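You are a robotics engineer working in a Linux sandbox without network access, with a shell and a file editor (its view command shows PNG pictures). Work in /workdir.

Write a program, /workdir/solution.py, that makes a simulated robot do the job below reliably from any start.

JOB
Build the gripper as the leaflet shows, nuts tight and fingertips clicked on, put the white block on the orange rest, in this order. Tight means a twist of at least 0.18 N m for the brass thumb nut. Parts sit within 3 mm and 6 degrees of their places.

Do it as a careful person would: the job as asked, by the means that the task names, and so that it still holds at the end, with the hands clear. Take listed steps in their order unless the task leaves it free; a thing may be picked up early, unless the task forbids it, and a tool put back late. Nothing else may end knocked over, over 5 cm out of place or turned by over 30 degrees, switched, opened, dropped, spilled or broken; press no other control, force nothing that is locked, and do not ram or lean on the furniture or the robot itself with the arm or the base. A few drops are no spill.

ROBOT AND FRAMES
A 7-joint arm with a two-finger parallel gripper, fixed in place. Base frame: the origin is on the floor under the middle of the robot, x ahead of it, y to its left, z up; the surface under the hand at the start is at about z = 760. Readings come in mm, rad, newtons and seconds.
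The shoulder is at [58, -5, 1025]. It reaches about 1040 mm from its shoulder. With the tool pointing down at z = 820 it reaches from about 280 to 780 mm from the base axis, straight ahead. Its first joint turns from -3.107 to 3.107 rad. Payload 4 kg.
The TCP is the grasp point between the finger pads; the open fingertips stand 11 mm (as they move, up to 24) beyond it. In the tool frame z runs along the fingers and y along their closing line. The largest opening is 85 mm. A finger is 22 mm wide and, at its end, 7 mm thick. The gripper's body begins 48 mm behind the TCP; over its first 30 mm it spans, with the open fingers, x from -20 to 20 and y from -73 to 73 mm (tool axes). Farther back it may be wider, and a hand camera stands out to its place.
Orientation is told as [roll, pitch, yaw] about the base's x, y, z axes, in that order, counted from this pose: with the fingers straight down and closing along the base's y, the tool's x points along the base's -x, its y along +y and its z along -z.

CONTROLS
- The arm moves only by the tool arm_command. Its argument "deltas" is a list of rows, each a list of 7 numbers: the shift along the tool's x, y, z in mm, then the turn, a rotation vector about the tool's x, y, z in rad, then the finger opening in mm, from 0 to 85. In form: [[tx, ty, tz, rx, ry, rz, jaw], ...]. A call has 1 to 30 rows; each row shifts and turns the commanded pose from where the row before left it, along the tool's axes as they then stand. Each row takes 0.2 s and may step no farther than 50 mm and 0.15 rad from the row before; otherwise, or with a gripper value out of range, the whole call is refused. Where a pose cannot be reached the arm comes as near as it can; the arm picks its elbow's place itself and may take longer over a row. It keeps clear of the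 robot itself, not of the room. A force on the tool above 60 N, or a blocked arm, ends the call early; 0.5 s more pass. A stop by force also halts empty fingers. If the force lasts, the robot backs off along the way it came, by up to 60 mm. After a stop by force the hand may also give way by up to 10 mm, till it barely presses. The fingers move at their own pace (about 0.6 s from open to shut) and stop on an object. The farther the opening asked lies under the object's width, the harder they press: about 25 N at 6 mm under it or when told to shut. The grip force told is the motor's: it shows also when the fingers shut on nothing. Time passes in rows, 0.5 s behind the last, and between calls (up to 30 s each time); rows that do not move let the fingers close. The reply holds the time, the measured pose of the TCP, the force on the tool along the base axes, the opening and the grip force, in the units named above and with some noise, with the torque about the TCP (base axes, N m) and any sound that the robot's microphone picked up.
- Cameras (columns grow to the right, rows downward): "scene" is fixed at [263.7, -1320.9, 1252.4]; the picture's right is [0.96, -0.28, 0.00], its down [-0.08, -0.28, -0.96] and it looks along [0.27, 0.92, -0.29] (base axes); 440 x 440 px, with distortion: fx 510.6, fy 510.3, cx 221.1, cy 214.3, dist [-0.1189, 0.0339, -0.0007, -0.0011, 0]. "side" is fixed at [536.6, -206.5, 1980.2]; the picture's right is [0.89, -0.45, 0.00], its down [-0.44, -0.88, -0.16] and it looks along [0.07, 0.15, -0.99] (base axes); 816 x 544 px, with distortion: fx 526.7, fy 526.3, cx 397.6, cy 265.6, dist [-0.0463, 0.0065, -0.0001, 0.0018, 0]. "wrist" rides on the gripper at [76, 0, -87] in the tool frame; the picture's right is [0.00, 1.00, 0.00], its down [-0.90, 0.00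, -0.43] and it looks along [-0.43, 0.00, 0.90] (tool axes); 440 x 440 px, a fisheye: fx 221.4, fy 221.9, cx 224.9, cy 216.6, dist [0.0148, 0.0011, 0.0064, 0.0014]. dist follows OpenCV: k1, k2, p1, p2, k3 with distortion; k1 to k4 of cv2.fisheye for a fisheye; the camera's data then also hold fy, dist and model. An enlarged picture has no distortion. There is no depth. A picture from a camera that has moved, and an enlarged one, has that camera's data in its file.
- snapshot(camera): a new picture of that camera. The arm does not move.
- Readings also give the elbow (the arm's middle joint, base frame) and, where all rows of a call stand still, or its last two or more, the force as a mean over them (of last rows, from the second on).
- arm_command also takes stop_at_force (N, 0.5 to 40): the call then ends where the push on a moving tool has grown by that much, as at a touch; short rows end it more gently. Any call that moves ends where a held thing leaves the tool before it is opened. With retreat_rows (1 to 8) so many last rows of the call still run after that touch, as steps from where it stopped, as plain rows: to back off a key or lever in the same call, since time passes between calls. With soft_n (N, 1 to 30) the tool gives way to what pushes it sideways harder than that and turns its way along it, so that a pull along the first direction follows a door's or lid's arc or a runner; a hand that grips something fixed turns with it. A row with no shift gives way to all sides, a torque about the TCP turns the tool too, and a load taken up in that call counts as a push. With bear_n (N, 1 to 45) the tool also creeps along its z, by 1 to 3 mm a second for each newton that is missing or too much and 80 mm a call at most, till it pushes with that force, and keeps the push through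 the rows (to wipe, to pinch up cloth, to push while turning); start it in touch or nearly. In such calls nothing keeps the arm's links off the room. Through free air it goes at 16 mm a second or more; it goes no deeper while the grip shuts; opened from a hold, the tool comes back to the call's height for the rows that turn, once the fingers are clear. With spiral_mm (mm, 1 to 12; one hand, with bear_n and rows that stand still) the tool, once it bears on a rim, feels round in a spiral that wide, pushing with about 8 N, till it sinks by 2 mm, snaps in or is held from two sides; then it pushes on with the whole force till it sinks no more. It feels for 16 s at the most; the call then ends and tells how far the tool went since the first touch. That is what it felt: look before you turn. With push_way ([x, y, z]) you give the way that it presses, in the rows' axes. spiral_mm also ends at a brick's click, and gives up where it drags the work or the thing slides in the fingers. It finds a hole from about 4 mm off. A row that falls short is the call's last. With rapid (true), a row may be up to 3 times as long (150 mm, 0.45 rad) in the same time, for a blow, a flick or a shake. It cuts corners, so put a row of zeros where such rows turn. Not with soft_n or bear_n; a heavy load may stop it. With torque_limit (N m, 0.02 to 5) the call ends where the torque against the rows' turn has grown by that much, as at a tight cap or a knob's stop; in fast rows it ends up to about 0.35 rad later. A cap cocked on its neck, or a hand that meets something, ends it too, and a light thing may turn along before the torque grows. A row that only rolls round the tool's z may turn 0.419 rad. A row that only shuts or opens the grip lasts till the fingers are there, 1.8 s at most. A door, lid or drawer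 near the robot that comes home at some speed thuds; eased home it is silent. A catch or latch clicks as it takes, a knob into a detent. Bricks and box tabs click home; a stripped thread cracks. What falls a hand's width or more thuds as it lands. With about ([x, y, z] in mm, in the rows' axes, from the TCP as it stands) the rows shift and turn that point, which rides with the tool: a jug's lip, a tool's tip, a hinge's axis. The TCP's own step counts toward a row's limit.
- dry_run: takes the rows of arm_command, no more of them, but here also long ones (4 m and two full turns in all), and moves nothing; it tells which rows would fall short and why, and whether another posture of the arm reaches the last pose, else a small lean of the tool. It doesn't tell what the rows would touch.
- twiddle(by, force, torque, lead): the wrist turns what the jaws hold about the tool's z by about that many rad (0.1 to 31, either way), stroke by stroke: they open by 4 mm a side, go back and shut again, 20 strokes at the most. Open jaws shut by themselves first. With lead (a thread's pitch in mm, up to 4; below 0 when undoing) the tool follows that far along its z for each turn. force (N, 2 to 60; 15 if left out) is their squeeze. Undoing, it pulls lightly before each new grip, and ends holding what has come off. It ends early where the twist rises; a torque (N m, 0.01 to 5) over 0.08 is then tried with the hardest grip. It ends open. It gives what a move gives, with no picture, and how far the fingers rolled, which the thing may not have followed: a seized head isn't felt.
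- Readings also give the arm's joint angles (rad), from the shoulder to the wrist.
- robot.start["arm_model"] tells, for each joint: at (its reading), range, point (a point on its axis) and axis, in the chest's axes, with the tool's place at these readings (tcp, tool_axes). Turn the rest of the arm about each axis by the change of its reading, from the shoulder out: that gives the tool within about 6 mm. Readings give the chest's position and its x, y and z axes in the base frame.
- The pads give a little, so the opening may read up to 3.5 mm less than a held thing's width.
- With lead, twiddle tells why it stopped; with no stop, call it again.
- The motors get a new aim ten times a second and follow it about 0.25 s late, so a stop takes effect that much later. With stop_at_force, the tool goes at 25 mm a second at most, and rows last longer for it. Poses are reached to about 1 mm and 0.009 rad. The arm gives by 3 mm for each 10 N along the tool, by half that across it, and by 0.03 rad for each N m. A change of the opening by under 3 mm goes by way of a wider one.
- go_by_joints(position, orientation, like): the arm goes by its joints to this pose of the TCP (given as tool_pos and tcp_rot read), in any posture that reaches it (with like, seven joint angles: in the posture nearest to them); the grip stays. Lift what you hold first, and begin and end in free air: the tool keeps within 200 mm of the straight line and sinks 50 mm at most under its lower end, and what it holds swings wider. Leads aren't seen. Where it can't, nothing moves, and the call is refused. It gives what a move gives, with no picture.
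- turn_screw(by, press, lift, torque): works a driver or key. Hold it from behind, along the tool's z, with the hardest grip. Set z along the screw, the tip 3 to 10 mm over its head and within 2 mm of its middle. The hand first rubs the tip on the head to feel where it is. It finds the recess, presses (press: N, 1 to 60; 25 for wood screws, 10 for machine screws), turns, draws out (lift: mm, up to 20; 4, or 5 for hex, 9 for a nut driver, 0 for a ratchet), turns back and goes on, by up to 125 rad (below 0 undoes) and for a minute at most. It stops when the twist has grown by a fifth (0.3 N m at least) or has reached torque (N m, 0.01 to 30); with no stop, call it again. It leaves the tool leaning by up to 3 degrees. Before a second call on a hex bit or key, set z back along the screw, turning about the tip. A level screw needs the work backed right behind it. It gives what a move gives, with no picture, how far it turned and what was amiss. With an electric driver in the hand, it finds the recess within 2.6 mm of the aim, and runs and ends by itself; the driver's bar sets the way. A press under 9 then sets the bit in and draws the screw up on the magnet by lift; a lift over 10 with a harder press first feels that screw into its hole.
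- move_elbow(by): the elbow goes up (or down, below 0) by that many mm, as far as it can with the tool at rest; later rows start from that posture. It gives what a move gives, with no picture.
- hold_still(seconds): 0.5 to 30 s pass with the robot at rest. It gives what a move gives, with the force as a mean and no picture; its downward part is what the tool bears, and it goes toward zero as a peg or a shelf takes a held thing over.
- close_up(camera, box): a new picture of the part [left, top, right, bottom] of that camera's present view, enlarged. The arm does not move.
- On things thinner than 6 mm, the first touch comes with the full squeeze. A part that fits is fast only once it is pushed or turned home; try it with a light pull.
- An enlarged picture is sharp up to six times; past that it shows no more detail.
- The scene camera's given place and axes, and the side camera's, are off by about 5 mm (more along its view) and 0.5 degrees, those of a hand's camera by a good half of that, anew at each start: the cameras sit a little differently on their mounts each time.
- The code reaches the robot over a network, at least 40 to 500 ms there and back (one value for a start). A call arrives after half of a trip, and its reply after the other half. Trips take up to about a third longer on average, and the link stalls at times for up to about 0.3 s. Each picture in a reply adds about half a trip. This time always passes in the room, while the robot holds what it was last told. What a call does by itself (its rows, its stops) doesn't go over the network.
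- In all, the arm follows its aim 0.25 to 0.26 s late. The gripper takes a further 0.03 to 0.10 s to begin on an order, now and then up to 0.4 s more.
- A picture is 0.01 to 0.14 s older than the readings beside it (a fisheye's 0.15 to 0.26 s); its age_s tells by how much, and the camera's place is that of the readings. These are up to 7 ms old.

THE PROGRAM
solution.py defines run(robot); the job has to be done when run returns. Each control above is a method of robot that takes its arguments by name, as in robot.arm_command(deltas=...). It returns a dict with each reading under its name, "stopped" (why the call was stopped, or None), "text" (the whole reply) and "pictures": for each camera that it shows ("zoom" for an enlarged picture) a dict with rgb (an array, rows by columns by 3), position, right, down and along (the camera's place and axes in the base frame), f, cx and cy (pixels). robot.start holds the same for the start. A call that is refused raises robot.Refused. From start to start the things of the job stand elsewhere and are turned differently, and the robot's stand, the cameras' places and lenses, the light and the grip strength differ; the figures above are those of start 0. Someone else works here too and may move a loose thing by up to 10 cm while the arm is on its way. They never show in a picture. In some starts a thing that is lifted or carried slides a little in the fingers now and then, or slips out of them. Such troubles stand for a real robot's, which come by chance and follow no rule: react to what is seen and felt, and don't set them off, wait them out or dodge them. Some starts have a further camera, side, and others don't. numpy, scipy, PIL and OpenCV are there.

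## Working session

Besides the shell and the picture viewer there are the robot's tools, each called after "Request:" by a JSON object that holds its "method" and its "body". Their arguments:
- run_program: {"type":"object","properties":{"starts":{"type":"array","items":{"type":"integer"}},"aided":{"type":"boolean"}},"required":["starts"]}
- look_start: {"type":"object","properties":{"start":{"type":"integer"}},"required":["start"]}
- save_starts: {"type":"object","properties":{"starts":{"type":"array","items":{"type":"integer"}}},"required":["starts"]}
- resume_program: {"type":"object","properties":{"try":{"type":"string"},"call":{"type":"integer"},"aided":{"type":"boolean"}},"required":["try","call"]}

Start 0 reads:
clock: 0.0
tool_pos: [384.4, -241.7, 1123.1]
tcp_rot: [0.0, 0.0, 0.0]
contact_force: [-0.5, 0.4, 0.4]
torque: [0.02, -0.01, 0.02]
width: 85.4
grip_force: 0.1
joint angles: [-0.295, 0.222, 0.461, 1.377, -0.098, 1.566, -2.396]
elbow: [149.5, -35.8, 1435.1]
chest position: [-0.1, -0.1, 1024.9]
chest axes: [[1.0, -0.0002, 0.0], [0.0002, 1.0, 0.0], [0.0, 0.0, 1.0]]
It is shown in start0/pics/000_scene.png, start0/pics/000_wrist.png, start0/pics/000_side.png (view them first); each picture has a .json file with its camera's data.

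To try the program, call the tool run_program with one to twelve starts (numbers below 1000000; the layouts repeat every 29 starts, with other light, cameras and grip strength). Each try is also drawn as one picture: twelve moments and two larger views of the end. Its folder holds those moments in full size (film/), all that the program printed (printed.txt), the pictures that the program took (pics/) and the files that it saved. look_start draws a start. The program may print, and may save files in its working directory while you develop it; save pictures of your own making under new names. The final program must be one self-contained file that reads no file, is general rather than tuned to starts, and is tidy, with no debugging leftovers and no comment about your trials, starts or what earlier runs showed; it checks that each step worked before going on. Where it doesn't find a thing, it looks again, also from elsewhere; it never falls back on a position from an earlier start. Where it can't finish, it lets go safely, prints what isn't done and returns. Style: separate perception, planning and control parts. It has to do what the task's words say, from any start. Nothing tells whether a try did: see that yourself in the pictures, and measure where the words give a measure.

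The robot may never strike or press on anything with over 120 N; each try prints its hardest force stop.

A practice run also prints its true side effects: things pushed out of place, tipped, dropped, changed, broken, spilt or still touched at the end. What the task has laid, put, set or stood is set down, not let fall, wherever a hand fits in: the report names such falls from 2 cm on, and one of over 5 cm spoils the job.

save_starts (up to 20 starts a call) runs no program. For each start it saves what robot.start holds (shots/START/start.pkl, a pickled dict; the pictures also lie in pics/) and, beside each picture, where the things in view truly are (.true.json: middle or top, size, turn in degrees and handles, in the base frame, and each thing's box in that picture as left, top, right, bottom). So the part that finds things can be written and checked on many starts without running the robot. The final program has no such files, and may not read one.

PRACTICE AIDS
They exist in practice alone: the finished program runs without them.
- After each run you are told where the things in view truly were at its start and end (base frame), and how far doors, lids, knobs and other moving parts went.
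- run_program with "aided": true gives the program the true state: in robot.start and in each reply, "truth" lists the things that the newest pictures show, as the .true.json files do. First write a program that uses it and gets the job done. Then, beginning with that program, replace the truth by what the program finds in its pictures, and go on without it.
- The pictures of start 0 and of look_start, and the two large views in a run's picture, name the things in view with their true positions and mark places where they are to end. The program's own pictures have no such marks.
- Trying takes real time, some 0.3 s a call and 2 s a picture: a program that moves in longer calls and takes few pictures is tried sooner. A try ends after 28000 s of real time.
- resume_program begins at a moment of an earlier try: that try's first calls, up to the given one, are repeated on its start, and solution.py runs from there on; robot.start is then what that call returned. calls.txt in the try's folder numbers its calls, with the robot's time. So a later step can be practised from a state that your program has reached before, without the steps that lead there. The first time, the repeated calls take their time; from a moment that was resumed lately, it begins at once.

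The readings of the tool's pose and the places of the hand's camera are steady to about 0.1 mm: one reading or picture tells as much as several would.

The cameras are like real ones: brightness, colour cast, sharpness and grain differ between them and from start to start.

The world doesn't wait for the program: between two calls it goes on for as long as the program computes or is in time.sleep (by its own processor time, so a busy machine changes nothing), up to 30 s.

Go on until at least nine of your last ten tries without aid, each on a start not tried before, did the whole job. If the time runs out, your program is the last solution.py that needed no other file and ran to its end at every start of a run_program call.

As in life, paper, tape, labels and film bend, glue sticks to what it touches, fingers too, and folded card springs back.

```bash
cd /workdir; ls -laR . | head -50; for f in start0/pics/*.json; do echo $f; cat $f; echo; done; nproc; free -g; python3 -c "import cv2, scipy, numpy; print(cv2.__version__, scipy.__version__, numpy.__version__)"
```

```text
.:
total 16
drwxr-xr-x  4 agent agent 4096 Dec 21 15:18 .
drwxr-xr-x 22 root  root  4096 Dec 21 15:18 ..
drwxr-xr-x  2 agent agent 4096 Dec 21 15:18 pics
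drwxr-xr-x  3 agent agent 4096 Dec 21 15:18 start0

./pics:
total 8
drwxr-xr-x 2 agent agent 4096 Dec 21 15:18 .
drwxr-xr-x 4 agent agent 4096 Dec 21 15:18 ..

./start0:
total 12
drwxr-xr-x 3 agent agent 4096 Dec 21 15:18 .
drwxr-xr-x 4 agent agent 4096 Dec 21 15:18 ..
drwxr-xr-x 2 agent agent 4096 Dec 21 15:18 pics

./start0/pics:
total 1180
drwxr-xr-x 2 agent agent   4096 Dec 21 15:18 .
drwxr-xr-x 3 agent agent   4096 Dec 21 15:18 ..
-rw-r--r-- 1 agent agent    278 Jan  1  1970 000_scene.json
-rw-r--r-- 1 agent agent 269139 Jan  1  1970 000_scene.png
-rw-r--r-- 1 agent agent    276 Jan  1  1970 000_side.json
-rw-r--r-- 1 agent agent 654998 Jan  1  1970 000_side.png
-rw-r--r-- 1 agent agent    271 Jan  1  1970 000_wrist.json
-rw-r--r-- 1 agent agent 260759 Jan  1  1970 000_wrist.png
start0/pics/000_scene.json
{"position": [263.7, -1320.9, 1252.4], "right": [0.9604, -0.2787, 0.0], "down": [-0.0806, -0.2777, -0.9573], "along": [0.2668, 0.9193, -0.2892], "f": 510.6, "cx": 221.1, "cy": 214.3, "fy": 510.3, "dist": [-0.1189, 0.0339, -0.0007, -0.0011, 0], "model": "radial", "age_s": 0.105}
start0/pics/000_side.json
{"position": [536.6, -206.5, 1980.2], "right": [0.8936, -0.4489, 0.0], "down": [-0.4428, -0.8815, -0.1637], "along": [0.0735, 0.1463, -0.9865], "f": 526.7, "cx": 397.6, "cy": 265.6, "fy": 526.3, "dist": [-0.0463, 0.0065, -0.0001, 0.0018, 0], "model": "radial", "age_s": 0.051}
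start0/pics/000_wrist.json
{"position": [308.6, -241.9, 1208.5], "right": [0.0032, 1.0, -0.0005], "down": [0.9032, -0.0027, 0.4291], "along": [0.4291, -0.0018, -0.9032], "f": 221.4, "cx": 224.9, "cy": 216.6, "fy": 221.9, "dist": [0.0148, 0.0011, 0.0064, 0.0014], "model": "fisheye", "age_s": 0.206}
2
               total        used        free      shared  buff/cache   available
Mem:               3           0           3           0           0           3
Swap:              0           0           0
4.12.0 1.16.1 2.3.5
```

View /workdir/start0/pics/000_scene.png

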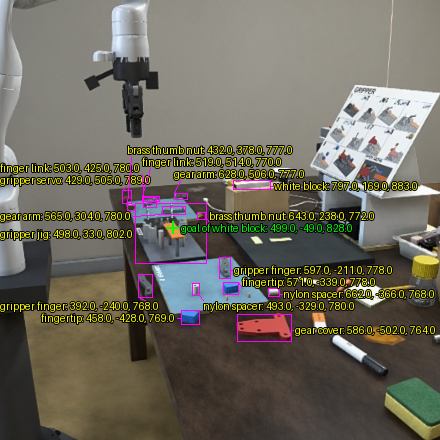

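View /workdir/start0/pics/000_wrist.png

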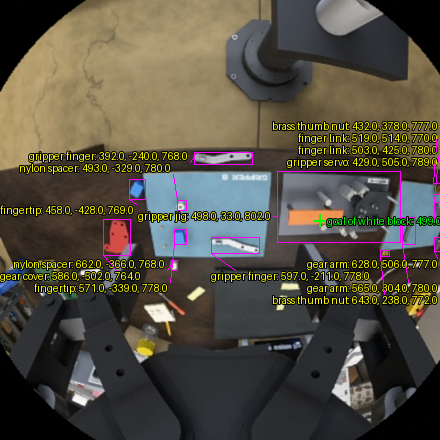

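View /workdir/start0/pics/000_side.png

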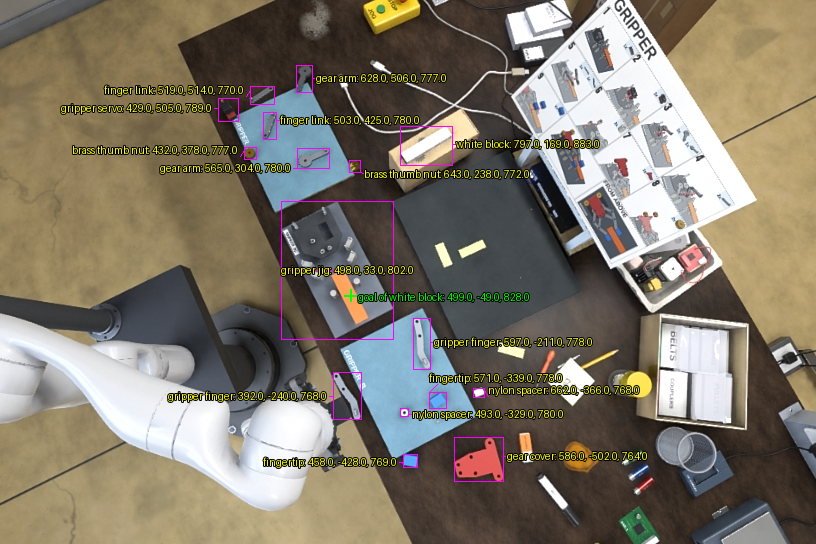

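Request:
{"method": "save_starts", "body": {"starts": [0,1,2,3,4,5,6,7,8,9,10,11,12,13,14,15,16,17,18,19]}}

```text
shots/0: start.pkl, pics/000_scene.true.json, pics/000_wrist.true.json, pics/000_side.true.json
shots/1: start.pkl, pics/000_scene.true.json, pics/000_wrist.true.json, pics/000_side.true.json
shots/2: start.pkl, pics/000_scene.true.json, pics/000_wrist.true.json, pics/000_side.true.json
shots/3: start.pkl, pics/000_scene.true.json, pics/000_wrist.true.json, pics/000_side.true.json
shots/4: start.pkl, pics/000_scene.true.json, pics/000_wrist.true.json, pics/000_side.true.json
shots/5: start.pkl, pics/000_scene.true.json, pics/000_wrist.true.json, pics/000_side.true.json
shots/6: start.pkl, pics/000_scene.true.json, pics/000_wrist.true.json, pics/000_side.true.json
shots/7: start.pkl, pics/000_scene.true.json, pics/000_wrist.true.json, pics/000_side.true.json
shots/8: start.pkl, pics/000_scene.true.json, pics/000_wrist.true.json, pics/000_side.true.json
shots/9: start.pkl, pics/000_scene.true.json, pics/000_wrist.true.json, pics/000_side.true.json
shots/10: start.pkl, pics/000_scene.true.json, pics/000_wrist.true.json, pics/000_side.true.json
shots/11: start.pkl, pics/000_scene.true.json, pics/000_wrist.true.json, pics/000_side.true.json
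shots/12: start.pkl, pics/000_scene.true.json, pics/000_wrist.true.json, pics/000_side.true.json
shots/13: start.pkl, pics/000_scene.true.json, pics/000_wrist.true.json, pics/000_side.true.json
shots/14: start.pkl, pics/000_scene.true.json, pics/000_wrist.true.json, pics/000_side.true.json
shots/15: start.pkl, pics/000_scene.true.json, pics/000_wrist.true.json, pics/000_side.true.json
shots/16: start.pkl, pics/000_scene.true.json, pics/000_wrist.true.json, pics/000_side.true.json
shots/17: start.pkl, pics/000_scene.true.json, pics/000_wrist.true.json, pics/000_side.true.json
shots/18: start.pkl, pics/000_scene.true.json, pics/000_wrist.true.json, pics/000_side.true.json
shots/19: start.pkl, pics/000_scene.true.json, pics/000_wrist.true.json, pics/000_side.true.json
```

```bash
cd /workdir; ls -R shots/0; for c in side scene wrist; do cat shots/0/pics/000_$c.true.json; echo; echo; done; python3 -c "
import pickle
s=pickle.load(open('shots/0/start.pkl','rb'))
for k,v in s.items():
    if k=='pictures':
        for c,p in v.items():
            print(c,{kk:(vv if kk!='rgb' else vv.shape) for kk,vv in p.items()})
    else: print(k,v)
"
```

```text
shots/0:
pics
start.pkl

shots/0/pics:
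000_scene.json
000_scene.png
000_scene.true.json
000_side.json
000_side.png
000_side.true.json
000_wrist.json
000_wrist.png
000_wrist.true.json
{"time_s": 0.0, "things": [{"name": "gripper jig", "centre": [498.0, 33.0, 802.0], "size": [290.0, 150.0, 85.0], "yaw": -89.0, "tilt": 0, "foot_top_z": [760.0, 845.0], "box": [281, 201, 393, 339]}, {"name": "gripper servo", "centre": [429.0, 505.0, 789.0], "size": [54.0, 20.0, 46.0], "yaw": 96.0, "tilt": 23, "foot_top_z": [757.0, 820.0], "box": [218, 98, 238, 121]}, {"name": "gear arm", "centre": [628.0, 506.0, 777.0], "size": [81.0, 35.0, 21.0], "yaw": -131.0, "tilt": 12, "foot_top_z": [758.0, 796.0], "box": [296, 65, 312, 92]}, {"name": "finger link", "centre": [503.0, 425.0, 780.0], "size": [68.0, 13.0, 21.0], "yaw": 46.0, "tilt": 0, "foot_top_z": [770.0, 791.0], "box": [263, 112, 276, 139]}, {"name": "gripper finger", "centre": [597.0, -211.0, 778.0], "size": [113.0, 39.0, 17.0], "yaw": -90.0, "tilt": 0, "foot_top_z": [770.0, 787.0], "box": [413, 318, 430, 369]}, {"name": "nylon spacer", "centre": [662.0, -366.0, 768.0], "size": [16.0, 15.0, 20.0], "yaw": -95.0, "tilt": 90, "foot_top_z": [757.0, 778.0], "box": [473, 388, 484, 397]}, {"name": "gear arm", "centre": [565.0, 304.0, 780.0], "size": [81.0, 35.0, 21.0], "yaw": -1.0, "tilt": 0, "foot_top_z": [770.0, 791.0], "box": [297, 148, 329, 168]}, {"name": "finger link", "centre": [519.0, 514.0, 770.0], "size": [68.0, 13.0, 21.0], "yaw": -170.0, "tilt": 0, "foot_top_z": [760.0, 781.0], "box": [250, 86, 274, 104]}, {"name": "gripper finger", "centre": [392.0, -240.0, 768.0], "size": [113.0, 39.0, 17.0], "yaw": -102.0, "tilt": 0, "foot_top_z": [760.0, 777.0], "box": [333, 372, 361, 419]}, {"name": "nylon spacer", "centre": [493.0, -329.0, 780.0], "size": [16.0, 15.0, 20.0], "yaw":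 179.0, "tilt": 0, "foot_top_z": [770.0, 790.0], "box": [400, 408, 408, 416]}, {"name": "gear cover", "centre": [586.0, -502.0, 764.0], "size": [98.0, 95.0, 8.0], "yaw": 168.0, "tilt": 0, "foot_top_z": [760.0, 768.0], "box": [454, 437, 503, 481]}, {"name": "fingertip", "centre": [458.0, -428.0, 769.0], "size": [30.0, 22.0, 17.0], "yaw": -36.0, "tilt": 0, "foot_top_z": [760.0, 777.0], "box": [403, 454, 417, 467]}, {"name": "brass thumb nut", "centre": [432.0, 378.0, 777.0], "size": [26.0, 26.0, 15.0], "yaw": 23.0, "tilt": 0, "foot_top_z": [770.0, 785.0], "box": [244, 147, 256, 159]}, {"name": "fingertip", "centre": [571.0, -339.0, 778.0], "size": [30.0, 22.0, 17.0], "yaw": -175.0, "tilt": 0, "foot_top_z": [770.0, 787.0], "box": [429, 392, 446, 408]}, {"name": "brass thumb nut", "centre": [643.0, 238.0, 772.0], "size": [26.0, 26.0, 15.0], "yaw": -123.0, "tilt": 50, "foot_top_z": [753.0, 791.0], "box": [349, 160, 360, 172]}, {"name": "white block", "centre": [797.0, 169.0, 883.0], "corners": [[856.0, 163.0, 883.0], [854.0, 187.0, 883.0], [737.0, 175.0, 883.0], [740.0, 151.0, 883.0]], "top_z": 891.0, "box": [400, 126, 452, 165]}]}

{"time_s": 0.0, "things": [{"name": "gripper jig", "centre": [498.0, 33.0, 802.0], "size": [290.0, 150.0, 85.0], "yaw": -89.0, "tilt": 0, "foot_top_z": [760.0, 845.0], "box": [135, 203, 206, 263]}, {"name": "gripper servo", "centre": [429.0, 505.0, 789.0], "size": [54.0, 20.0, 46.0], "yaw": 96.0, "tilt": 23, "foot_top_z": [757.0, 820.0], "box": [122, 190, 131, 203]}, {"name": "gear arm", "centre": [628.0, 506.0, 777.0], "size": [81.0, 35.0, 21.0], "yaw": -131.0, "tilt": 12, "foot_top_z": [758.0, 796.0], "box": [174, 193, 187, 199]}, {"name": "finger link", "centre": [503.0, 425.0, 780.0], "size": [68.0, 13.0, 21.0], "yaw": 46.0, "tilt": 0, "foot_top_z":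 [770.0, 791.0], "box": [143, 197, 156, 207]}, {"name": "gripper finger", "centre": [597.0, -211.0, 778.0], "size": [113.0, 39.0, 17.0], "yaw": -90.0, "tilt": 0, "foot_top_z": [770.0, 787.0], "box": [219, 257, 230, 278]}, {"name": "nylon spacer", "centre": [662.0, -366.0, 768.0], "size": [16.0, 15.0, 20.0], "yaw": -95.0, "tilt": 90, "foot_top_z": [757.0, 778.0], "box": [268, 288, 279, 296]}, {"name": "gear arm", "centre": [565.0, 304.0, 780.0], "size": [81.0, 35.0, 21.0], "yaw": -1.0, "tilt": 0, "foot_top_z": [770.0, 791.0], "box": [162, 206, 185, 214]}, {"name": "finger link", "centre": [519.0, 514.0, 770.0], "size": [68.0, 13.0, 21.0], "yaw": -170.0, "tilt": 0, "foot_top_z": [760.0, 781.0], "box": [142, 196, 159, 201]}, {"name": "gripper finger", "centre": [392.0, -240.0, 768.0], "size": [113.0, 39.0, 17.0], "yaw": -102.0, "tilt": 0, "foot_top_z": [760.0, 777.0], "box": [138, 274, 152, 297]}, {"name": "nylon spacer", "centre": [493.0, -329.0, 780.0], "size": [16.0, 15.0, 20.0], "yaw": 179.0, "tilt": 0, "foot_top_z": [770.0, 790.0], "box": [192, 283, 199, 295]}, {"name": "gear cover", "centre": [586.0, -502.0, 764.0], "size": [98.0, 95.0, 8.0], "yaw": 168.0, "tilt": 0, "foot_top_z": [760.0, 768.0], "box": [237, 314, 291, 341]}, {"name": "fingertip", "centre": [458.0, -428.0, 769.0], "size": [30.0, 22.0, 17.0], "yaw": -36.0, "tilt": 0, "foot_top_z": [760.0, 777.0], "box": [181, 310, 199, 324]}, {"name": "brass thumb nut", "centre": [432.0, 378.0, 777.0], "size": [26.0, 26.0, 15.0], "yaw": 23.0, "tilt": 0, "foot_top_z": [770.0, 785.0], "box": [127, 205, 135, 210]}, {"name": "fingertip", "centre": [571.0, -339.0, 778.0], "size": [30.0, 22.0, 17.0], "yaw": -175.0, "tilt": 0, "foot_top_z": [770.0, 787.0], "box": [223, 282, 238, 294]}, {"name": "brass thumb nut", "centre": [643.0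, 238.0, 772.0], "size": [26.0, 26.0, 15.0], "yaw": -123.0, "tilt": 50, "foot_top_z": [753.0, 791.0], "box": [197, 212, 205, 219]}, {"name": "white block", "centre": [797.0, 169.0, 883.0], "corners": [[856.0, 163.0, 883.0], [854.0, 187.0, 883.0], [737.0, 175.0, 883.0], [740.0, 151.0, 883.0]], "top_z": 891.0, "box": [233, 180, 270, 189]}]}

{"time_s": 0.0, "things": [{"name": "gripper jig", "centre": [498.0, 33.0, 802.0], "size": [290.0, 150.0, 85.0], "yaw": -89.0, "tilt": 0, "foot_top_z": [760.0, 845.0], "box": [277, 171, 400, 242]}, {"name": "gripper servo", "centre": [429.0, 505.0, 789.0], "size": [54.0, 20.0, 46.0], "yaw": 96.0, "tilt": 23, "foot_top_z": [757.0, 820.0], "box": [452, 185, 468, 197]}, {"name": "gear arm", "centre": [628.0, 506.0, 777.0], "size": [81.0, 35.0, 21.0], "yaw": -131.0, "tilt": 12, "foot_top_z": [758.0, 796.0], "box": [434, 237, 441, 251]}, {"name": "finger link", "centre": [503.0, 425.0, 780.0], "size": [68.0, 13.0, 21.0], "yaw": 46.0, "tilt": 0, "foot_top_z": [770.0, 791.0], "box": [434, 202, 443, 219]}, {"name": "gripper finger", "centre": [597.0, -211.0, 778.0], "size": [113.0, 39.0, 17.0], "yaw": -90.0, "tilt": 0, "foot_top_z": [770.0, 787.0], "box": [211, 237, 259, 253]}, {"name": "nylon spacer", "centre": [662.0, -366.0, 768.0], "size": [16.0, 15.0, 20.0], "yaw": -95.0, "tilt": 90, "foot_top_z": [757.0, 778.0], "box": [171, 260, 177, 270]}, {"name": "gear arm", "centre": [565.0, 304.0, 780.0], "size": [81.0, 35.0, 21.0], "yaw": -1.0, "tilt": 0, "foot_top_z": [770.0, 791.0], "box": [402, 217, 415, 244]}, {"name": "finger link", "centre": [519.0, 514.0, 770.0], "size": [68.0, 13.0, 21.0], "yaw": -170.0, "tilt": 0, "foot_top_z": [760.0, 781.0], "box": [444, 204, 454, 224]}, {"name": "gripper finger", "centre": [392.0, -240.0, 768.0], "size":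 [113.0, 39.0, 17.0], "yaw": -102.0, "tilt": 0, "foot_top_z": [760.0, 777.0], "box": [194, 152, 252, 164]}, {"name": "nylon spacer", "centre": [493.0, -329.0, 780.0], "size": [16.0, 15.0, 20.0], "yaw": 179.0, "tilt": 0, "foot_top_z": [770.0, 790.0], "box": [177, 200, 186, 210]}, {"name": "gear cover", "centre": [586.0, -502.0, 764.0], "size": [98.0, 95.0, 8.0], "yaw": 168.0, "tilt": 0, "foot_top_z": [760.0, 768.0], "box": [103, 219, 130, 255]}, {"name": "fingertip", "centre": [458.0, -428.0, 769.0], "size": [30.0, 22.0, 17.0], "yaw": -36.0, "tilt": 0, "foot_top_z": [760.0, 777.0], "box": [129, 179, 145, 199]}, {"name": "brass thumb nut", "centre": [432.0, 378.0, 777.0], "size": [26.0, 26.0, 15.0], "yaw": 23.0, "tilt": 0, "foot_top_z": [770.0, 785.0], "box": [433, 183, 442, 194]}, {"name": "fingertip", "centre": [571.0, -339.0, 778.0], "size": [30.0, 22.0, 17.0], "yaw": -175.0, "tilt": 0, "foot_top_z": [770.0, 787.0], "box": [174, 229, 186, 244]}, {"name": "brass thumb nut", "centre": [643.0, 238.0, 772.0], "size": [26.0, 26.0, 15.0], "yaw": -123.0, "tilt": 50, "foot_top_z": [753.0, 791.0], "box": [380, 250, 389, 256]}, {"name": "white block", "centre": [797.0, 169.0, 883.0], "corners": [[856.0, 163.0, 883.0], [854.0, 187.0, 883.0], [737.0, 175.0, 883.0], [740.0, 151.0, 883.0]], "top_z": 891.0}]}

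stopped None
text clock: 0.0
tool_pos: [384.4, -241.7, 1123.1]
tcp_rot: [0.0, 0.0, 0.0]
contact_force: [-0.5, 0.4, 0.4]
torque: [0.02, -0.01, 0.02]
width: 85.4
grip_force: 0.1
joint angles: [-0.295, 0.222, 0.461, 1.377, -0.098, 1.566, -2.396]
elbow: [149.5, -35.8, 1435.1]
chest position: [-0.1, -0.1, 1024.9]
chest axes: [[1.0, -0.0002, 0.0], [0.0002, 1.0, 0.0], [0.0, 0.0, 1.0]]
clock 0.0
tool_pos [384.4, -241.7, 1123.1]
tcp_rot [0.0, 0.0, 0.0]
contact_force [-0.5, 0.4, 0.4]
torque [0.02, -0.01, 0.02]
width 85.4
grip_force 0.1
joint angles [-0.295, 0.222, 0.461, 1.377, -0.098, 1.566, -2.396]
elbow [149.5, -35.8, 1435.1]
chest position [-0.1, -0.1, 1024.9]
chest axes [[1.0, -0.0002, 0.0], [0.0002, 1.0, 0.0], [0.0, 0.0, 1.0]]
scene {'position': array([  263.7, -1320.9,  1252.4]), 'right': array([ 0.9604, -0.2787,  0.    ]), 'down': array([-0.0806, -0.2777, -0.9573]), 'along': array([ 0.2668,  0.9193, -0.2892]), 'f': 510.6, 'cx': 221.1, 'cy': 214.3, 'fy': 510.3, 'dist': array([-0.1189,  0.0339, -0.0007, -0.0011,  0.    ]), 'model': 'radial', 'age_s': 0.105, 'rgb': (440, 440, 3)}
wrist {'position': array([ 308.6, -241.9, 1208.5]), 'right': array([ 3.2e-03,  1.0e+00, -5.0e-04]), 'down': array([ 0.9032, -0.0027,  0.4291]), 'along': array([ 0.4291, -0.0018, -0.9032]), 'f': 221.4, 'cx': 224.9, 'cy': 216.6, 'fy': 221.9, 'dist': array([0.0148, 0.0011, 0.0064, 0.0014]), 'model': 'fisheye', 'age_s': 0.206, 'rgb': (440, 440, 3)}
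side {'position': array([ 536.6, -206.5, 1980.2]), 'right': array([ 0.8936, -0.4489,  0.    ]), 'down': array([-0.4428, -0.8815, -0.1637]), 'along': array([ 0.0735,  0.1463, -0.9865]), 'f': 526.7, 'cx': 397.6, 'cy': 265.6, 'fy': 526.3, 'dist': array([-0.0463,  0.0065, -0.0001,  0.0018,  0.    ]), 'model': 'radial', 'age_s': 0.051, 'rgb': (544, 816, 3)}
arm_model {'at': [-0.29479, 0.22131, 0.46094, 1.37654, -0.09774, 1.56608, -2.39564], 'range': [[-3.05433, 3.05433], [-2.19911, 2.19911], [-3.05433, 3.05433], [0.03491, 2.53073], [-3.05433, 3.05433], [-2.04204, 2.04204], [-3.05433, 3.05433]], 'point': [[60.0, 0.0, -128.4], [58.4, -5.1, 0.0], [100.8, -24.7, 205.3], [149.3, -33.4, 409.9], [306.6, -170.3, 408.3], [384.5, -242.0, 407.8], [384.6, -241.9, 240.4]], 'axis': [[0.0, 0.0, 1.0], [0.2905, 0.9569, 0.0], [-0.21, 0.0637, -0.9756], [0.6754, 0.731, -0.0976], [-0.7342, 0.6789, 0.0046], [0.6789, 0.7342, 0.0], [-0.0001, 0.0001, 1.0]], 'slides': [False, False, False, False, False, False, False], 'tcp': [384.6, -241.9, 98.3], 'tool_axes': [[-1.0, 0.0003, -0.0001], [0.0003, 1.0, -0.0001], [0.0001, -0.0001, -1.0]]}
```

Request:
{"method": "save_starts", "body": {"starts": [20,21,22,23,24,25,26,27,28]}}

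```text
shots/20: start.pkl, pics/000_scene.true.json, pics/000_wrist.true.json, pics/000_side.true.json
shots/21: start.pkl, pics/000_scene.true.json, pics/000_wrist.true.json, pics/000_side.true.json
shots/22: start.pkl, pics/000_scene.true.json, pics/000_wrist.true.json, pics/000_side.true.json
shots/23: start.pkl, pics/000_scene.true.json, pics/000_wrist.true.json, pics/000_side.true.json
shots/24: start.pkl, pics/000_scene.true.json, pics/000_wrist.true.json, pics/000_side.true.json
shots/25: start.pkl, pics/000_scene.true.json, pics/000_wrist.true.json, pics/000_side.true.json
shots/26: start.pkl, pics/000_scene.true.json, pics/000_wrist.true.json, pics/000_side.true.json
shots/27: start.pkl, pics/000_scene.true.json, pics/000_wrist.true.json, pics/000_side.true.json
shots/28: start.pkl, pics/000_scene.true.json, pics/000_wrist.true.json, pics/000_side.true.json
```

```bash
cd /workdir; cat > solution.py <<'EOF'
import numpy as np
def run(robot):
    for box in ([510,0,760,270],[530,40,650,160],[600,0,720,120],[560,140,680,270],[630,100,760,240],[270,195,400,340]):
        r=robot.close_up(camera='side',box=box)
        print(r['text']); print({k:(v if k!='rgb' else v.shape) for k,v in r['pictures']['zoom'].items()})
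    for box in ([305,80,440,215],[120,190,220,280]):
        r=robot.close_up(camera='scene',box=box)
        print(r['text'])
EOF
python3 - <<'EOF'
import json,glob
for s in range(29):
    T={}
    for c in ['side']:
        d=json.load(open(f'shots/{s}/pics/000_{c}.true.json'))
    print('start',s,len(d['things']))
    for t in d['things']:
        if s<6: print('   ',t['name'],t['centre'],t.get('size'),t.get('yaw'),t.get('tilt'),t.get('foot_top_z'))
EOF
```

```text
start 0 16
    gripper jig [498.0, 33.0, 802.0] [290.0, 150.0, 85.0] -89.0 0 [760.0, 845.0]
    gripper servo [429.0, 505.0, 789.0] [54.0, 20.0, 46.0] 96.0 23 [757.0, 820.0]
    gear arm [628.0, 506.0, 777.0] [81.0, 35.0, 21.0] -131.0 12 [758.0, 796.0]
    finger link [503.0, 425.0, 780.0] [68.0, 13.0, 21.0] 46.0 0 [770.0, 791.0]
    gripper finger [597.0, -211.0, 778.0] [113.0, 39.0, 17.0] -90.0 0 [770.0, 787.0]
    nylon spacer [662.0, -366.0, 768.0] [16.0, 15.0, 20.0] -95.0 90 [757.0, 778.0]
    gear arm [565.0, 304.0, 780.0] [81.0, 35.0, 21.0] -1.0 0 [770.0, 791.0]
    finger link [519.0, 514.0, 770.0] [68.0, 13.0, 21.0] -170.0 0 [760.0, 781.0]
    gripper finger [392.0, -240.0, 768.0] [113.0, 39.0, 17.0] -102.0 0 [760.0, 777.0]
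    nylon spacer [493.0, -329.0, 780.0] [16.0, 15.0, 20.0] 179.0 0 [770.0, 790.0]
    gear cover [586.0, -502.0, 764.0] [98.0, 95.0, 8.0] 168.0 0 [760.0, 768.0]
    fingertip [458.0, -428.0, 769.0] [30.0, 22.0, 17.0] -36.0 0 [760.0, 777.0]
    brass thumb nut [432.0, 378.0, 777.0] [26.0, 26.0, 15.0] 23.0 0 [770.0, 785.0]
    fingertip [571.0, -339.0, 778.0] [30.0, 22.0, 17.0] -175.0 0 [770.0, 787.0]
    brass thumb nut [643.0, 238.0, 772.0] [26.0, 26.0, 15.0] -123.0 50 [753.0, 791.0]
    white block [797.0, 169.0, 883.0] None None None None
start 1 16
    gripper jig [465.0, 40.0, 802.0] [290.0, 150.0, 85.0] -90.0 0 [760.0, 845.0]
    gripper servo [380.0, 522.0, 783.0] [54.0, 20.0, 46.0] 126.0 0 [760.0, 806.0]
    gear arm [498.0, 242.0, 780.0] [81.0, 35.0, 21.0] 74.0 0 [770.0, 791.0]
    finger link [316.0, 506.0, 770.0] [68.0, 13.0, 21.0] 53.0 0 [760.0, 781.0]
    gripper finger [506.0, -227.0, 778.0] [113.0, 39.0, 17.0] -88.0 0 [770.0, 787.0]
    nylon spacer [406.0, -242.0, 780.0] [16.0, 15.0, 20.0] 20.0 0 [770.0, 790.0]
    gear arm [353.0, 318.0, 780.0] [81.0, 35.0, 21.0] 36.0 0 [770.0, 791.0]
    finger link [397.0, 415.0, 780.0] [68.0, 13.0, 21.0] 138.0 0 [770.0, 791.0]
    gripper finger [363.0, -327.0, 778.0] [113.0, 39.0, 17.0] -8.0 0 [770.0, 787.0]
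    nylon spacer [303.0, -406.0, 770.0] [16.0, 15.0, 20.0] 75.0 0 [760.0, 780.0]
    gear cover [435.0, -434.0, 773.0] [98.0, 95.0, 8.0] 86.0 10 [760.0, 787.0]
    fingertip [529.0, -404.0, 778.0] [30.0, 22.0, 17.0] 82.0 0 [770.0, 787.0]
    brass thumb nut [348.0, 26.0, 767.0] [26.0, 26.0, 15.0] 10.0 0 [760.0, 775.0]
    fingertip [455.0, -202.0, 778.0] [30.0, 22.0, 17.0] 87.0 0 [770.0, 787.0]
    brass thumb nut [459.0, 511.0, 767.0] [26.0, 26.0, 15.0] 179.0 0 [760.0, 775.0]
    white block [695.0, 179.0, 883.0] None None None None
start 2 16
    gripper jig [394.0, 45.0, 802.0] [290.0, 150.0, 85.0] -106.0 0 [760.0, 845.0]
    gripper servo [500.0, 363.0, 793.0] [54.0, 20.0, 46.0] 174.0 0 [770.0, 816.0]
    gear arm [449.0, 526.0, 770.0] [81.0, 35.0, 21.0] 21.0 0 [760.0, 781.0]
    finger link [547.0, 495.0, 770.0] [68.0, 13.0, 21.0] 117.0 0 [760.0, 781.0]
    gripper finger [497.0, -211.0, 778.0] [113.0, 39.0, 17.0] -90.0 0 [770.0, 787.0]
    nylon spacer [397.0, -463.0, 770.0] [16.0, 15.0, 20.0] -53.0 0 [760.0, 780.0]
    gear arm [537.0, 286.0, 780.0] [81.0, 35.0, 21.0] -40.0 0 [770.0, 791.0]
    finger link [436.0, 306.0, 780.0] [68.0, 13.0, 21.0] 51.0 0 [770.0, 791.0]
    gripper finger [423.0, -211.0, 778.0] [113.0, 39.0, 17.0] -90.0 0 [770.0, 787.0]
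    nylon spacer [445.0, -432.0, 770.0] [16.0, 15.0, 20.0] 67.0 0 [760.0, 780.0]
    gear cover [378.0, -332.0, 774.0] [98.0, 95.0, 8.0] 90.0 0 [770.0, 778.0]
    fingertip [525.0, -398.0, 778.0] [30.0, 22.0, 17.0] 137.0 0 [770.0, 787.0]
    brass thumb nut [545.0, 407.0, 771.0] [26.0, 26.0, 15.0] 111.0 43 [754.0, 788.0]
    fingertip [540.0, -97.0, 769.0] [30.0, 22.0, 17.0] 86.0 0 [760.0, 777.0]
    brass thumb nut [315.0, 269.0, 771.0] [26.0, 26.0, 15.0] 48.0 44 [753.0, 789.0]
    white block [708.0, 186.0, 883.0] None None None None
start 3 16
    gripper jig [425.0, 147.0, 802.0] [290.0, 150.0, 85.0] -88.0 0 [760.0, 845.0]
    gripper servo [343.0, 630.0, 783.0] [54.0, 20.0, 46.0] 65.0 0 [760.0, 806.0]
    gear arm [451.0, 397.0, 780.0] [81.0, 35.0, 21.0] -51.0 0 [770.0, 791.0]
    finger link [486.0, 611.0, 770.0] [68.0, 13.0, 21.0] 158.0 0 [760.0, 781.0]
    gripper finger [473.0, -202.0, 778.0] [113.0, 39.0, 17.0] 101.0 0 [770.0, 787.0]
    nylon spacer [500.0, -318.0, 770.0] [16.0, 15.0, 20.0] -30.0 0 [760.0, 780.0]
    gear arm [294.0, 332.0, 780.0] [81.0, 35.0, 21.0] 91.0 0 [770.0, 791.0]
    finger link [402.0, 327.0, 780.0] [68.0, 13.0, 21.0] -167.0 0 [770.0, 791.0]
    gripper finger [364.0, -55.0, 778.0] [113.0, 39.0, 17.0] -177.0 0 [770.0, 787.0]
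    nylon spacer [355.0, -343.0, 770.0] [16.0, 15.0, 20.0] 20.0 0 [760.0, 780.0]
    gear cover [318.0, -205.0, 774.0] [98.0, 95.0, 8.0] -66.0 0 [770.0, 778.0]
    fingertip [396.0, -341.0, 769.0] [30.0, 22.0, 17.0] 143.0 0 [760.0, 777.0]
    brass thumb nut [290.0, 603.0, 769.0] [26.0, 26.0, 15.0] -31.0 20 [756.0, 782.0]
    fingertip [306.0, 139.0, 769.0] [30.0, 22.0, 17.0] 119.0 0 [760.0, 777.0]
    brass thumb nut [291.0, 515.0, 777.0] [26.0, 26.0, 15.0] 72.0 0 [770.0, 785.0]
    white block [653.0, 282.0, 883.0] None None None None
start 4 16
    gripper jig [496.0, 100.0, 802.0] [290.0, 150.0, 85.0] -91.0 0 [760.0, 845.0]
    gripper servo [462.0, 580.0, 783.0] [54.0, 20.0, 46.0] 75.0 0 [760.0, 806.0]
    gear arm [561.0, 401.0, 780.0] [81.0, 35.0, 21.0] -77.0 0 [770.0, 791.0]
    finger link [458.0, 430.0, 780.0] [68.0, 13.0, 21.0] 33.0 0 [770.0, 791.0]
    gripper finger [579.0, -139.0, 778.0] [113.0, 39.0, 17.0] 86.0 0 [770.0, 787.0]
    nylon spacer [573.0, -381.0, 770.0] [16.0, 15.0, 20.0] 12.0 0 [760.0, 780.0]
    gear arm [417.0, 335.0, 780.0] [81.0, 35.0, 21.0] -65.0 0 [770.0, 791.0]
    finger link [564.0, 299.0, 780.0] [68.0, 13.0, 21.0] -171.0 0 [770.0, 791.0]
    gripper finger [414.0, -114.0, 778.0] [113.0, 39.0, 17.0] 38.0 0 [770.0, 787.0]
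    nylon spacer [543.0, -267.0, 780.0] [16.0, 15.0, 20.0] 67.0 0 [770.0, 790.0]
    gear cover [398.0, -374.0, 770.0] [98.0, 95.0, 8.0] -173.0 9 [758.0, 783.0]
    fingertip [508.0, -379.0, 771.0] [30.0, 22.0, 17.0] 9.0 90 [760.0, 782.0]
    brass thumb nut [584.0, 496.0, 777.0] [26.0, 26.0, 15.0] -161.0 0 [770.0, 785.0]
    fingertip [549.0, -421.0, 769.0] [30.0, 22.0, 17.0] 85.0 0 [760.0, 777.0]
    brass thumb nut [358.0, 106.0, 767.0] [26.0, 26.0, 15.0] -9.0 0 [760.0, 775.0]
    white block [754.0, 226.0, 883.0] None None None None
start 5 16
    gripper jig [333.0, -268.0, 802.0] [290.0, 150.0, 85.0] -134.0 0 [760.0, 845.0]
    gripper servo [608.0, 21.0, 793.0] [54.0, 20.0, 46.0] 142.0 0 [770.0, 816.0]
    gear arm [535.0, -69.0, 780.0] [81.0, 35.0, 21.0] -118.0 0 [770.0, 791.0]
    finger link [596.0, -117.0, 776.0] [68.0, 13.0, 21.0] 98.0 12 [759.0, 793.0]
    gripper finger [109.0, -425.0, 778.0] [113.0, 39.0, 17.0] -70.0 0 [770.0, 787.0]
    nylon spacer [33.0, -670.0, 770.0] [16.0, 15.0, 20.0] 169.0 0 [760.0, 780.0]
    gear arm [709.0, 37.0, 770.0] [81.0, 35.0, 21.0] 154.0 0 [760.0, 781.0]
    finger link [596.0, 143.0, 770.0] [68.0, 13.0, 21.0] 10.0 0 [760.0, 781.0]
    gripper finger [-21.0, -404.0, 774.0] [113.0, 39.0, 17.0] -136.0 20 [758.0, 789.0]
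    nylon spacer [129.0, -566.0, 780.0] [16.0, 15.0, 20.0] 153.0 0 [770.0, 790.0]
    gear cover [-90.0, -542.0, 770.0] [98.0, 95.0, 8.0] 163.0 9 [756.0, 784.0]
    fingertip [266.0, -156.0, 769.0] [30.0, 22.0, 17.0] 125.0 0 [760.0, 777.0]
    brass thumb nut [147.0, -211.0, 767.0] [26.0, 26.0, 15.0] 69.0 0 [760.0, 775.0]
    fingertip [89.0, -279.0, 769.0] [30.0, 22.0, 17.0] -87.0 0 [760.0, 777.0]
    brass thumb nut [544.0, -163.0, 773.0] [26.0, 26.0, 15.0] -131.0 90 [757.0, 788.0]
    white block [573.0, -321.0, 883.0] None None None None
start 6 16
start 7 16
start 8 16
start 9 16
start 10 16
start 11 16
start 12 16
start 13 16
start 14 16
start 15 16
start 16 16
start 17 16
start 18 16
start 19 16
start 20 16
start 21 16
start 22 16
start 23 16
start 24 16
start 25 16
start 26 16
start 27 16
start 28 16
```

Request:
{"method": "run_program", "body": {"starts": [0], "aided": true}}

```text
start 0: the program ran to its end; ended at 3 s after 8 calls; force stops 0; side effects: none; picture: runs/003_start0/film.png
truly, at the start (base frame, mm): gripper jig middle [498.0, 33.0, 802.0], turned -89.0 degrees; gripper servo middle [429.0, 505.0, 789.0], turned 96.0 degrees; gear arm middle [628.0, 506.0, 777.0], turned -131.0 degrees; finger link middle [503.0, 425.0, 780.0], turned 46.0 degrees; gripper finger middle [597.0, -211.0, 778.0], turned -90.0 degrees; nylon spacer middle [662.0, -366.0, 768.0], turned -95.0 degrees; gear arm middle [565.0, 304.0, 780.0], turned -1.0 degrees; finger link middle [519.0, 514.0, 770.0], turned -170.0 degrees; gripper finger middle [392.0, -240.0, 768.0], turned -102.0 degrees; nylon spacer middle [493.0, -329.0, 780.0], turned 179.0 degrees; gear cover middle [586.0, -502.0, 764.0], turned 168.0 degrees; fingertip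 middle [458.0, -428.0, 769.0], turned -36.0 degrees; brass thumb nut middle [432.0, 378.0, 777.0], turned 23.0 degrees; fingertip middle [571.0, -339.0, 778.0], turned -175.0 degrees; brass thumb nut middle [643.0, 238.0, 772.0], turned -123.0 degrees; white block middle [797.0, 169.0, 883.0]
truly, at the end (base frame, mm): gripper jig middle [498.0, 33.0, 802.0], turned -89.0 degrees; gripper servo middle [429.0, 505.0, 789.0], turned 96.0 degrees; gear arm middle [628.0, 506.0, 777.0], turned -131.0 degrees; finger link middle [503.0, 425.0, 780.0], turned 46.0 degrees; gripper finger middle [597.0, -211.0, 778.0], turned -90.0 degrees; nylon spacer middle [662.0, -366.0, 768.0], turned -95.0 degrees; gear arm middle [565.0, 304.0, 780.0], turned -1.0 degrees; finger link middle [519.0, 514.0, 770.0], turned -170.0 degrees; gripper finger middle [392.0, -240.0, 768.0], turned -102.0 degrees; nylon spacer middle [493.0, -329.0, 780.0], turned 179.0 degrees; gear cover middle [586.0, -502.0, 764.0], turned 168.0 degrees; fingertip middle [458.0, -428.0, 769.0], turned -36.0 degrees; brass thumb nut middle [432.0, 378.0, 777.0], turned 23.0 degrees; fingertip middle [571.0, -339.0, 778.0], turned -175.0 degrees; brass thumb nut middle [643.0, 238.0, 772.0], turned -123.0 degrees; white block middle [797.0, 169.0, 883.0]
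1.95 times; it has an f, cx and cy of its own
{'position': array([ 536.6, -206.5, 1980.2]), 'right': array([ 0.8936, -0.4489,  0.    ]), 'down': array([-0.4428, -0.8815, -0.1637]), 'along': array([ 0.0735,  0.1463, -0.9865]), 'f': 1025.7, 'cx': -45.7, 'cy': 533.0, 'age_s': 0.098, 'rgb': (542, 816, 3)}
4.39 times; it has an f, cx and cy of its own
{'position': array([ 536.6, -206.5, 1980.2]), 'right': array([ 0.8936, -0.4489,  0.    ]), 'down': array([-0.4428, -0.8815, -0.1637]), 'along': array([ 0.0735,  0.1463, -0.9865]), 'f': 2311.3, 'cx': -445.9, 'cy': 1007.5, 'age_s': 0.094, 'rgb': (542, 816, 3)}
4.31 times; it has an f, cx and cy of its own
{'position': array([ 536.6, -206.5, 1980.2]), 'right': array([ 0.8936, -0.4489,  0.    ]), 'down': array([-0.4428, -0.8815, -0.1637]), 'along': array([ 0.0735,  0.1463, -0.9865]), 'f': 2270.0, 'cx': -743.1, 'cy': 1175.3, 'age_s': 0.079, 'rgb': (542, 816, 3)}
4.11 times; it has an f, cx and cy of its own
{'position': array([ 536.6, -206.5, 1980.2]), 'right': array([ 0.8936, -0.4489,  0.    ]), 'down': array([-0.4428, -0.8815, -0.1637]), 'along': array([ 0.0735,  0.1463, -0.9865]), 'f': 2164.4, 'cx': -514.1, 'cy': 523.3, 'age_s': 0.055, 'rgb': (542, 816, 3)}
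3.77 times; it has an f, cx and cy of its own
{'position': array([ 536.6, -206.5, 1980.2]), 'right': array([ 0.8936, -0.4489,  0.    ]), 'down': array([-0.4428, -0.8815, -0.1637]), 'along': array([ 0.0735,  0.1463, -0.9865]), 'f': 1986.1, 'cx': -731.2, 'cy': 639.2, 'age_s': 0.051, 'rgb': (542, 816, 3)}
3.72 times; it has an f, cx and cy of its own
{'position': array([ 536.6, -206.5, 1980.2]), 'right': array([ 0.8936, -0.4489,  0.    ]), 'down': array([-0.4428, -0.8815, -0.1637]), 'along': array([ 0.0735,  0.1463, -0.9865]), 'f': 1957.8, 'cx': 641.7, 'cy': 263.6, 'age_s': 0.104, 'rgb': (542, 816, 3)}
3.11 times; it has an f, cx and cy of its own
4.37 times; it has an f, cx and cy of its own
```

```bash
cd /workdir; ls -R runs/003_start0; cat runs/003_start0/calls.txt
```

```text
runs/003_start0:
calls.txt
film
film.png
pics
printed.txt
solution.py

runs/003_start0/film:
00_0s.png
01_0s.png
02_0s.png
03_0s.png
04_0s.png
05_0s.png
06_3s.png
07_3s.png
08_3s.png
09_3s.png
10_3s.png
11_3s.png

runs/003_start0/pics:
000_scene.json
000_scene.png
000_side.json
000_side.png
000_wrist.json
000_wrist.png
001_zoom.json
001_zoom.png
002_zoom.json
002_zoom.png
003_zoom.json
003_zoom.png
004_zoom.json
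004_zoom.png
005_zoom.json
005_zoom.png
006_zoom.json
006_zoom.png
007_zoom.json
007_zoom.png
008_zoom.json
008_zoom.png
1 0.2 s close_up
2 0.5 s close_up
3 0.8 s close_up
4 1.1 s close_up
5 1.5 s close_up
6 1.8 s close_up
7 2.1 s close_up
8 2.4 s close_up
```

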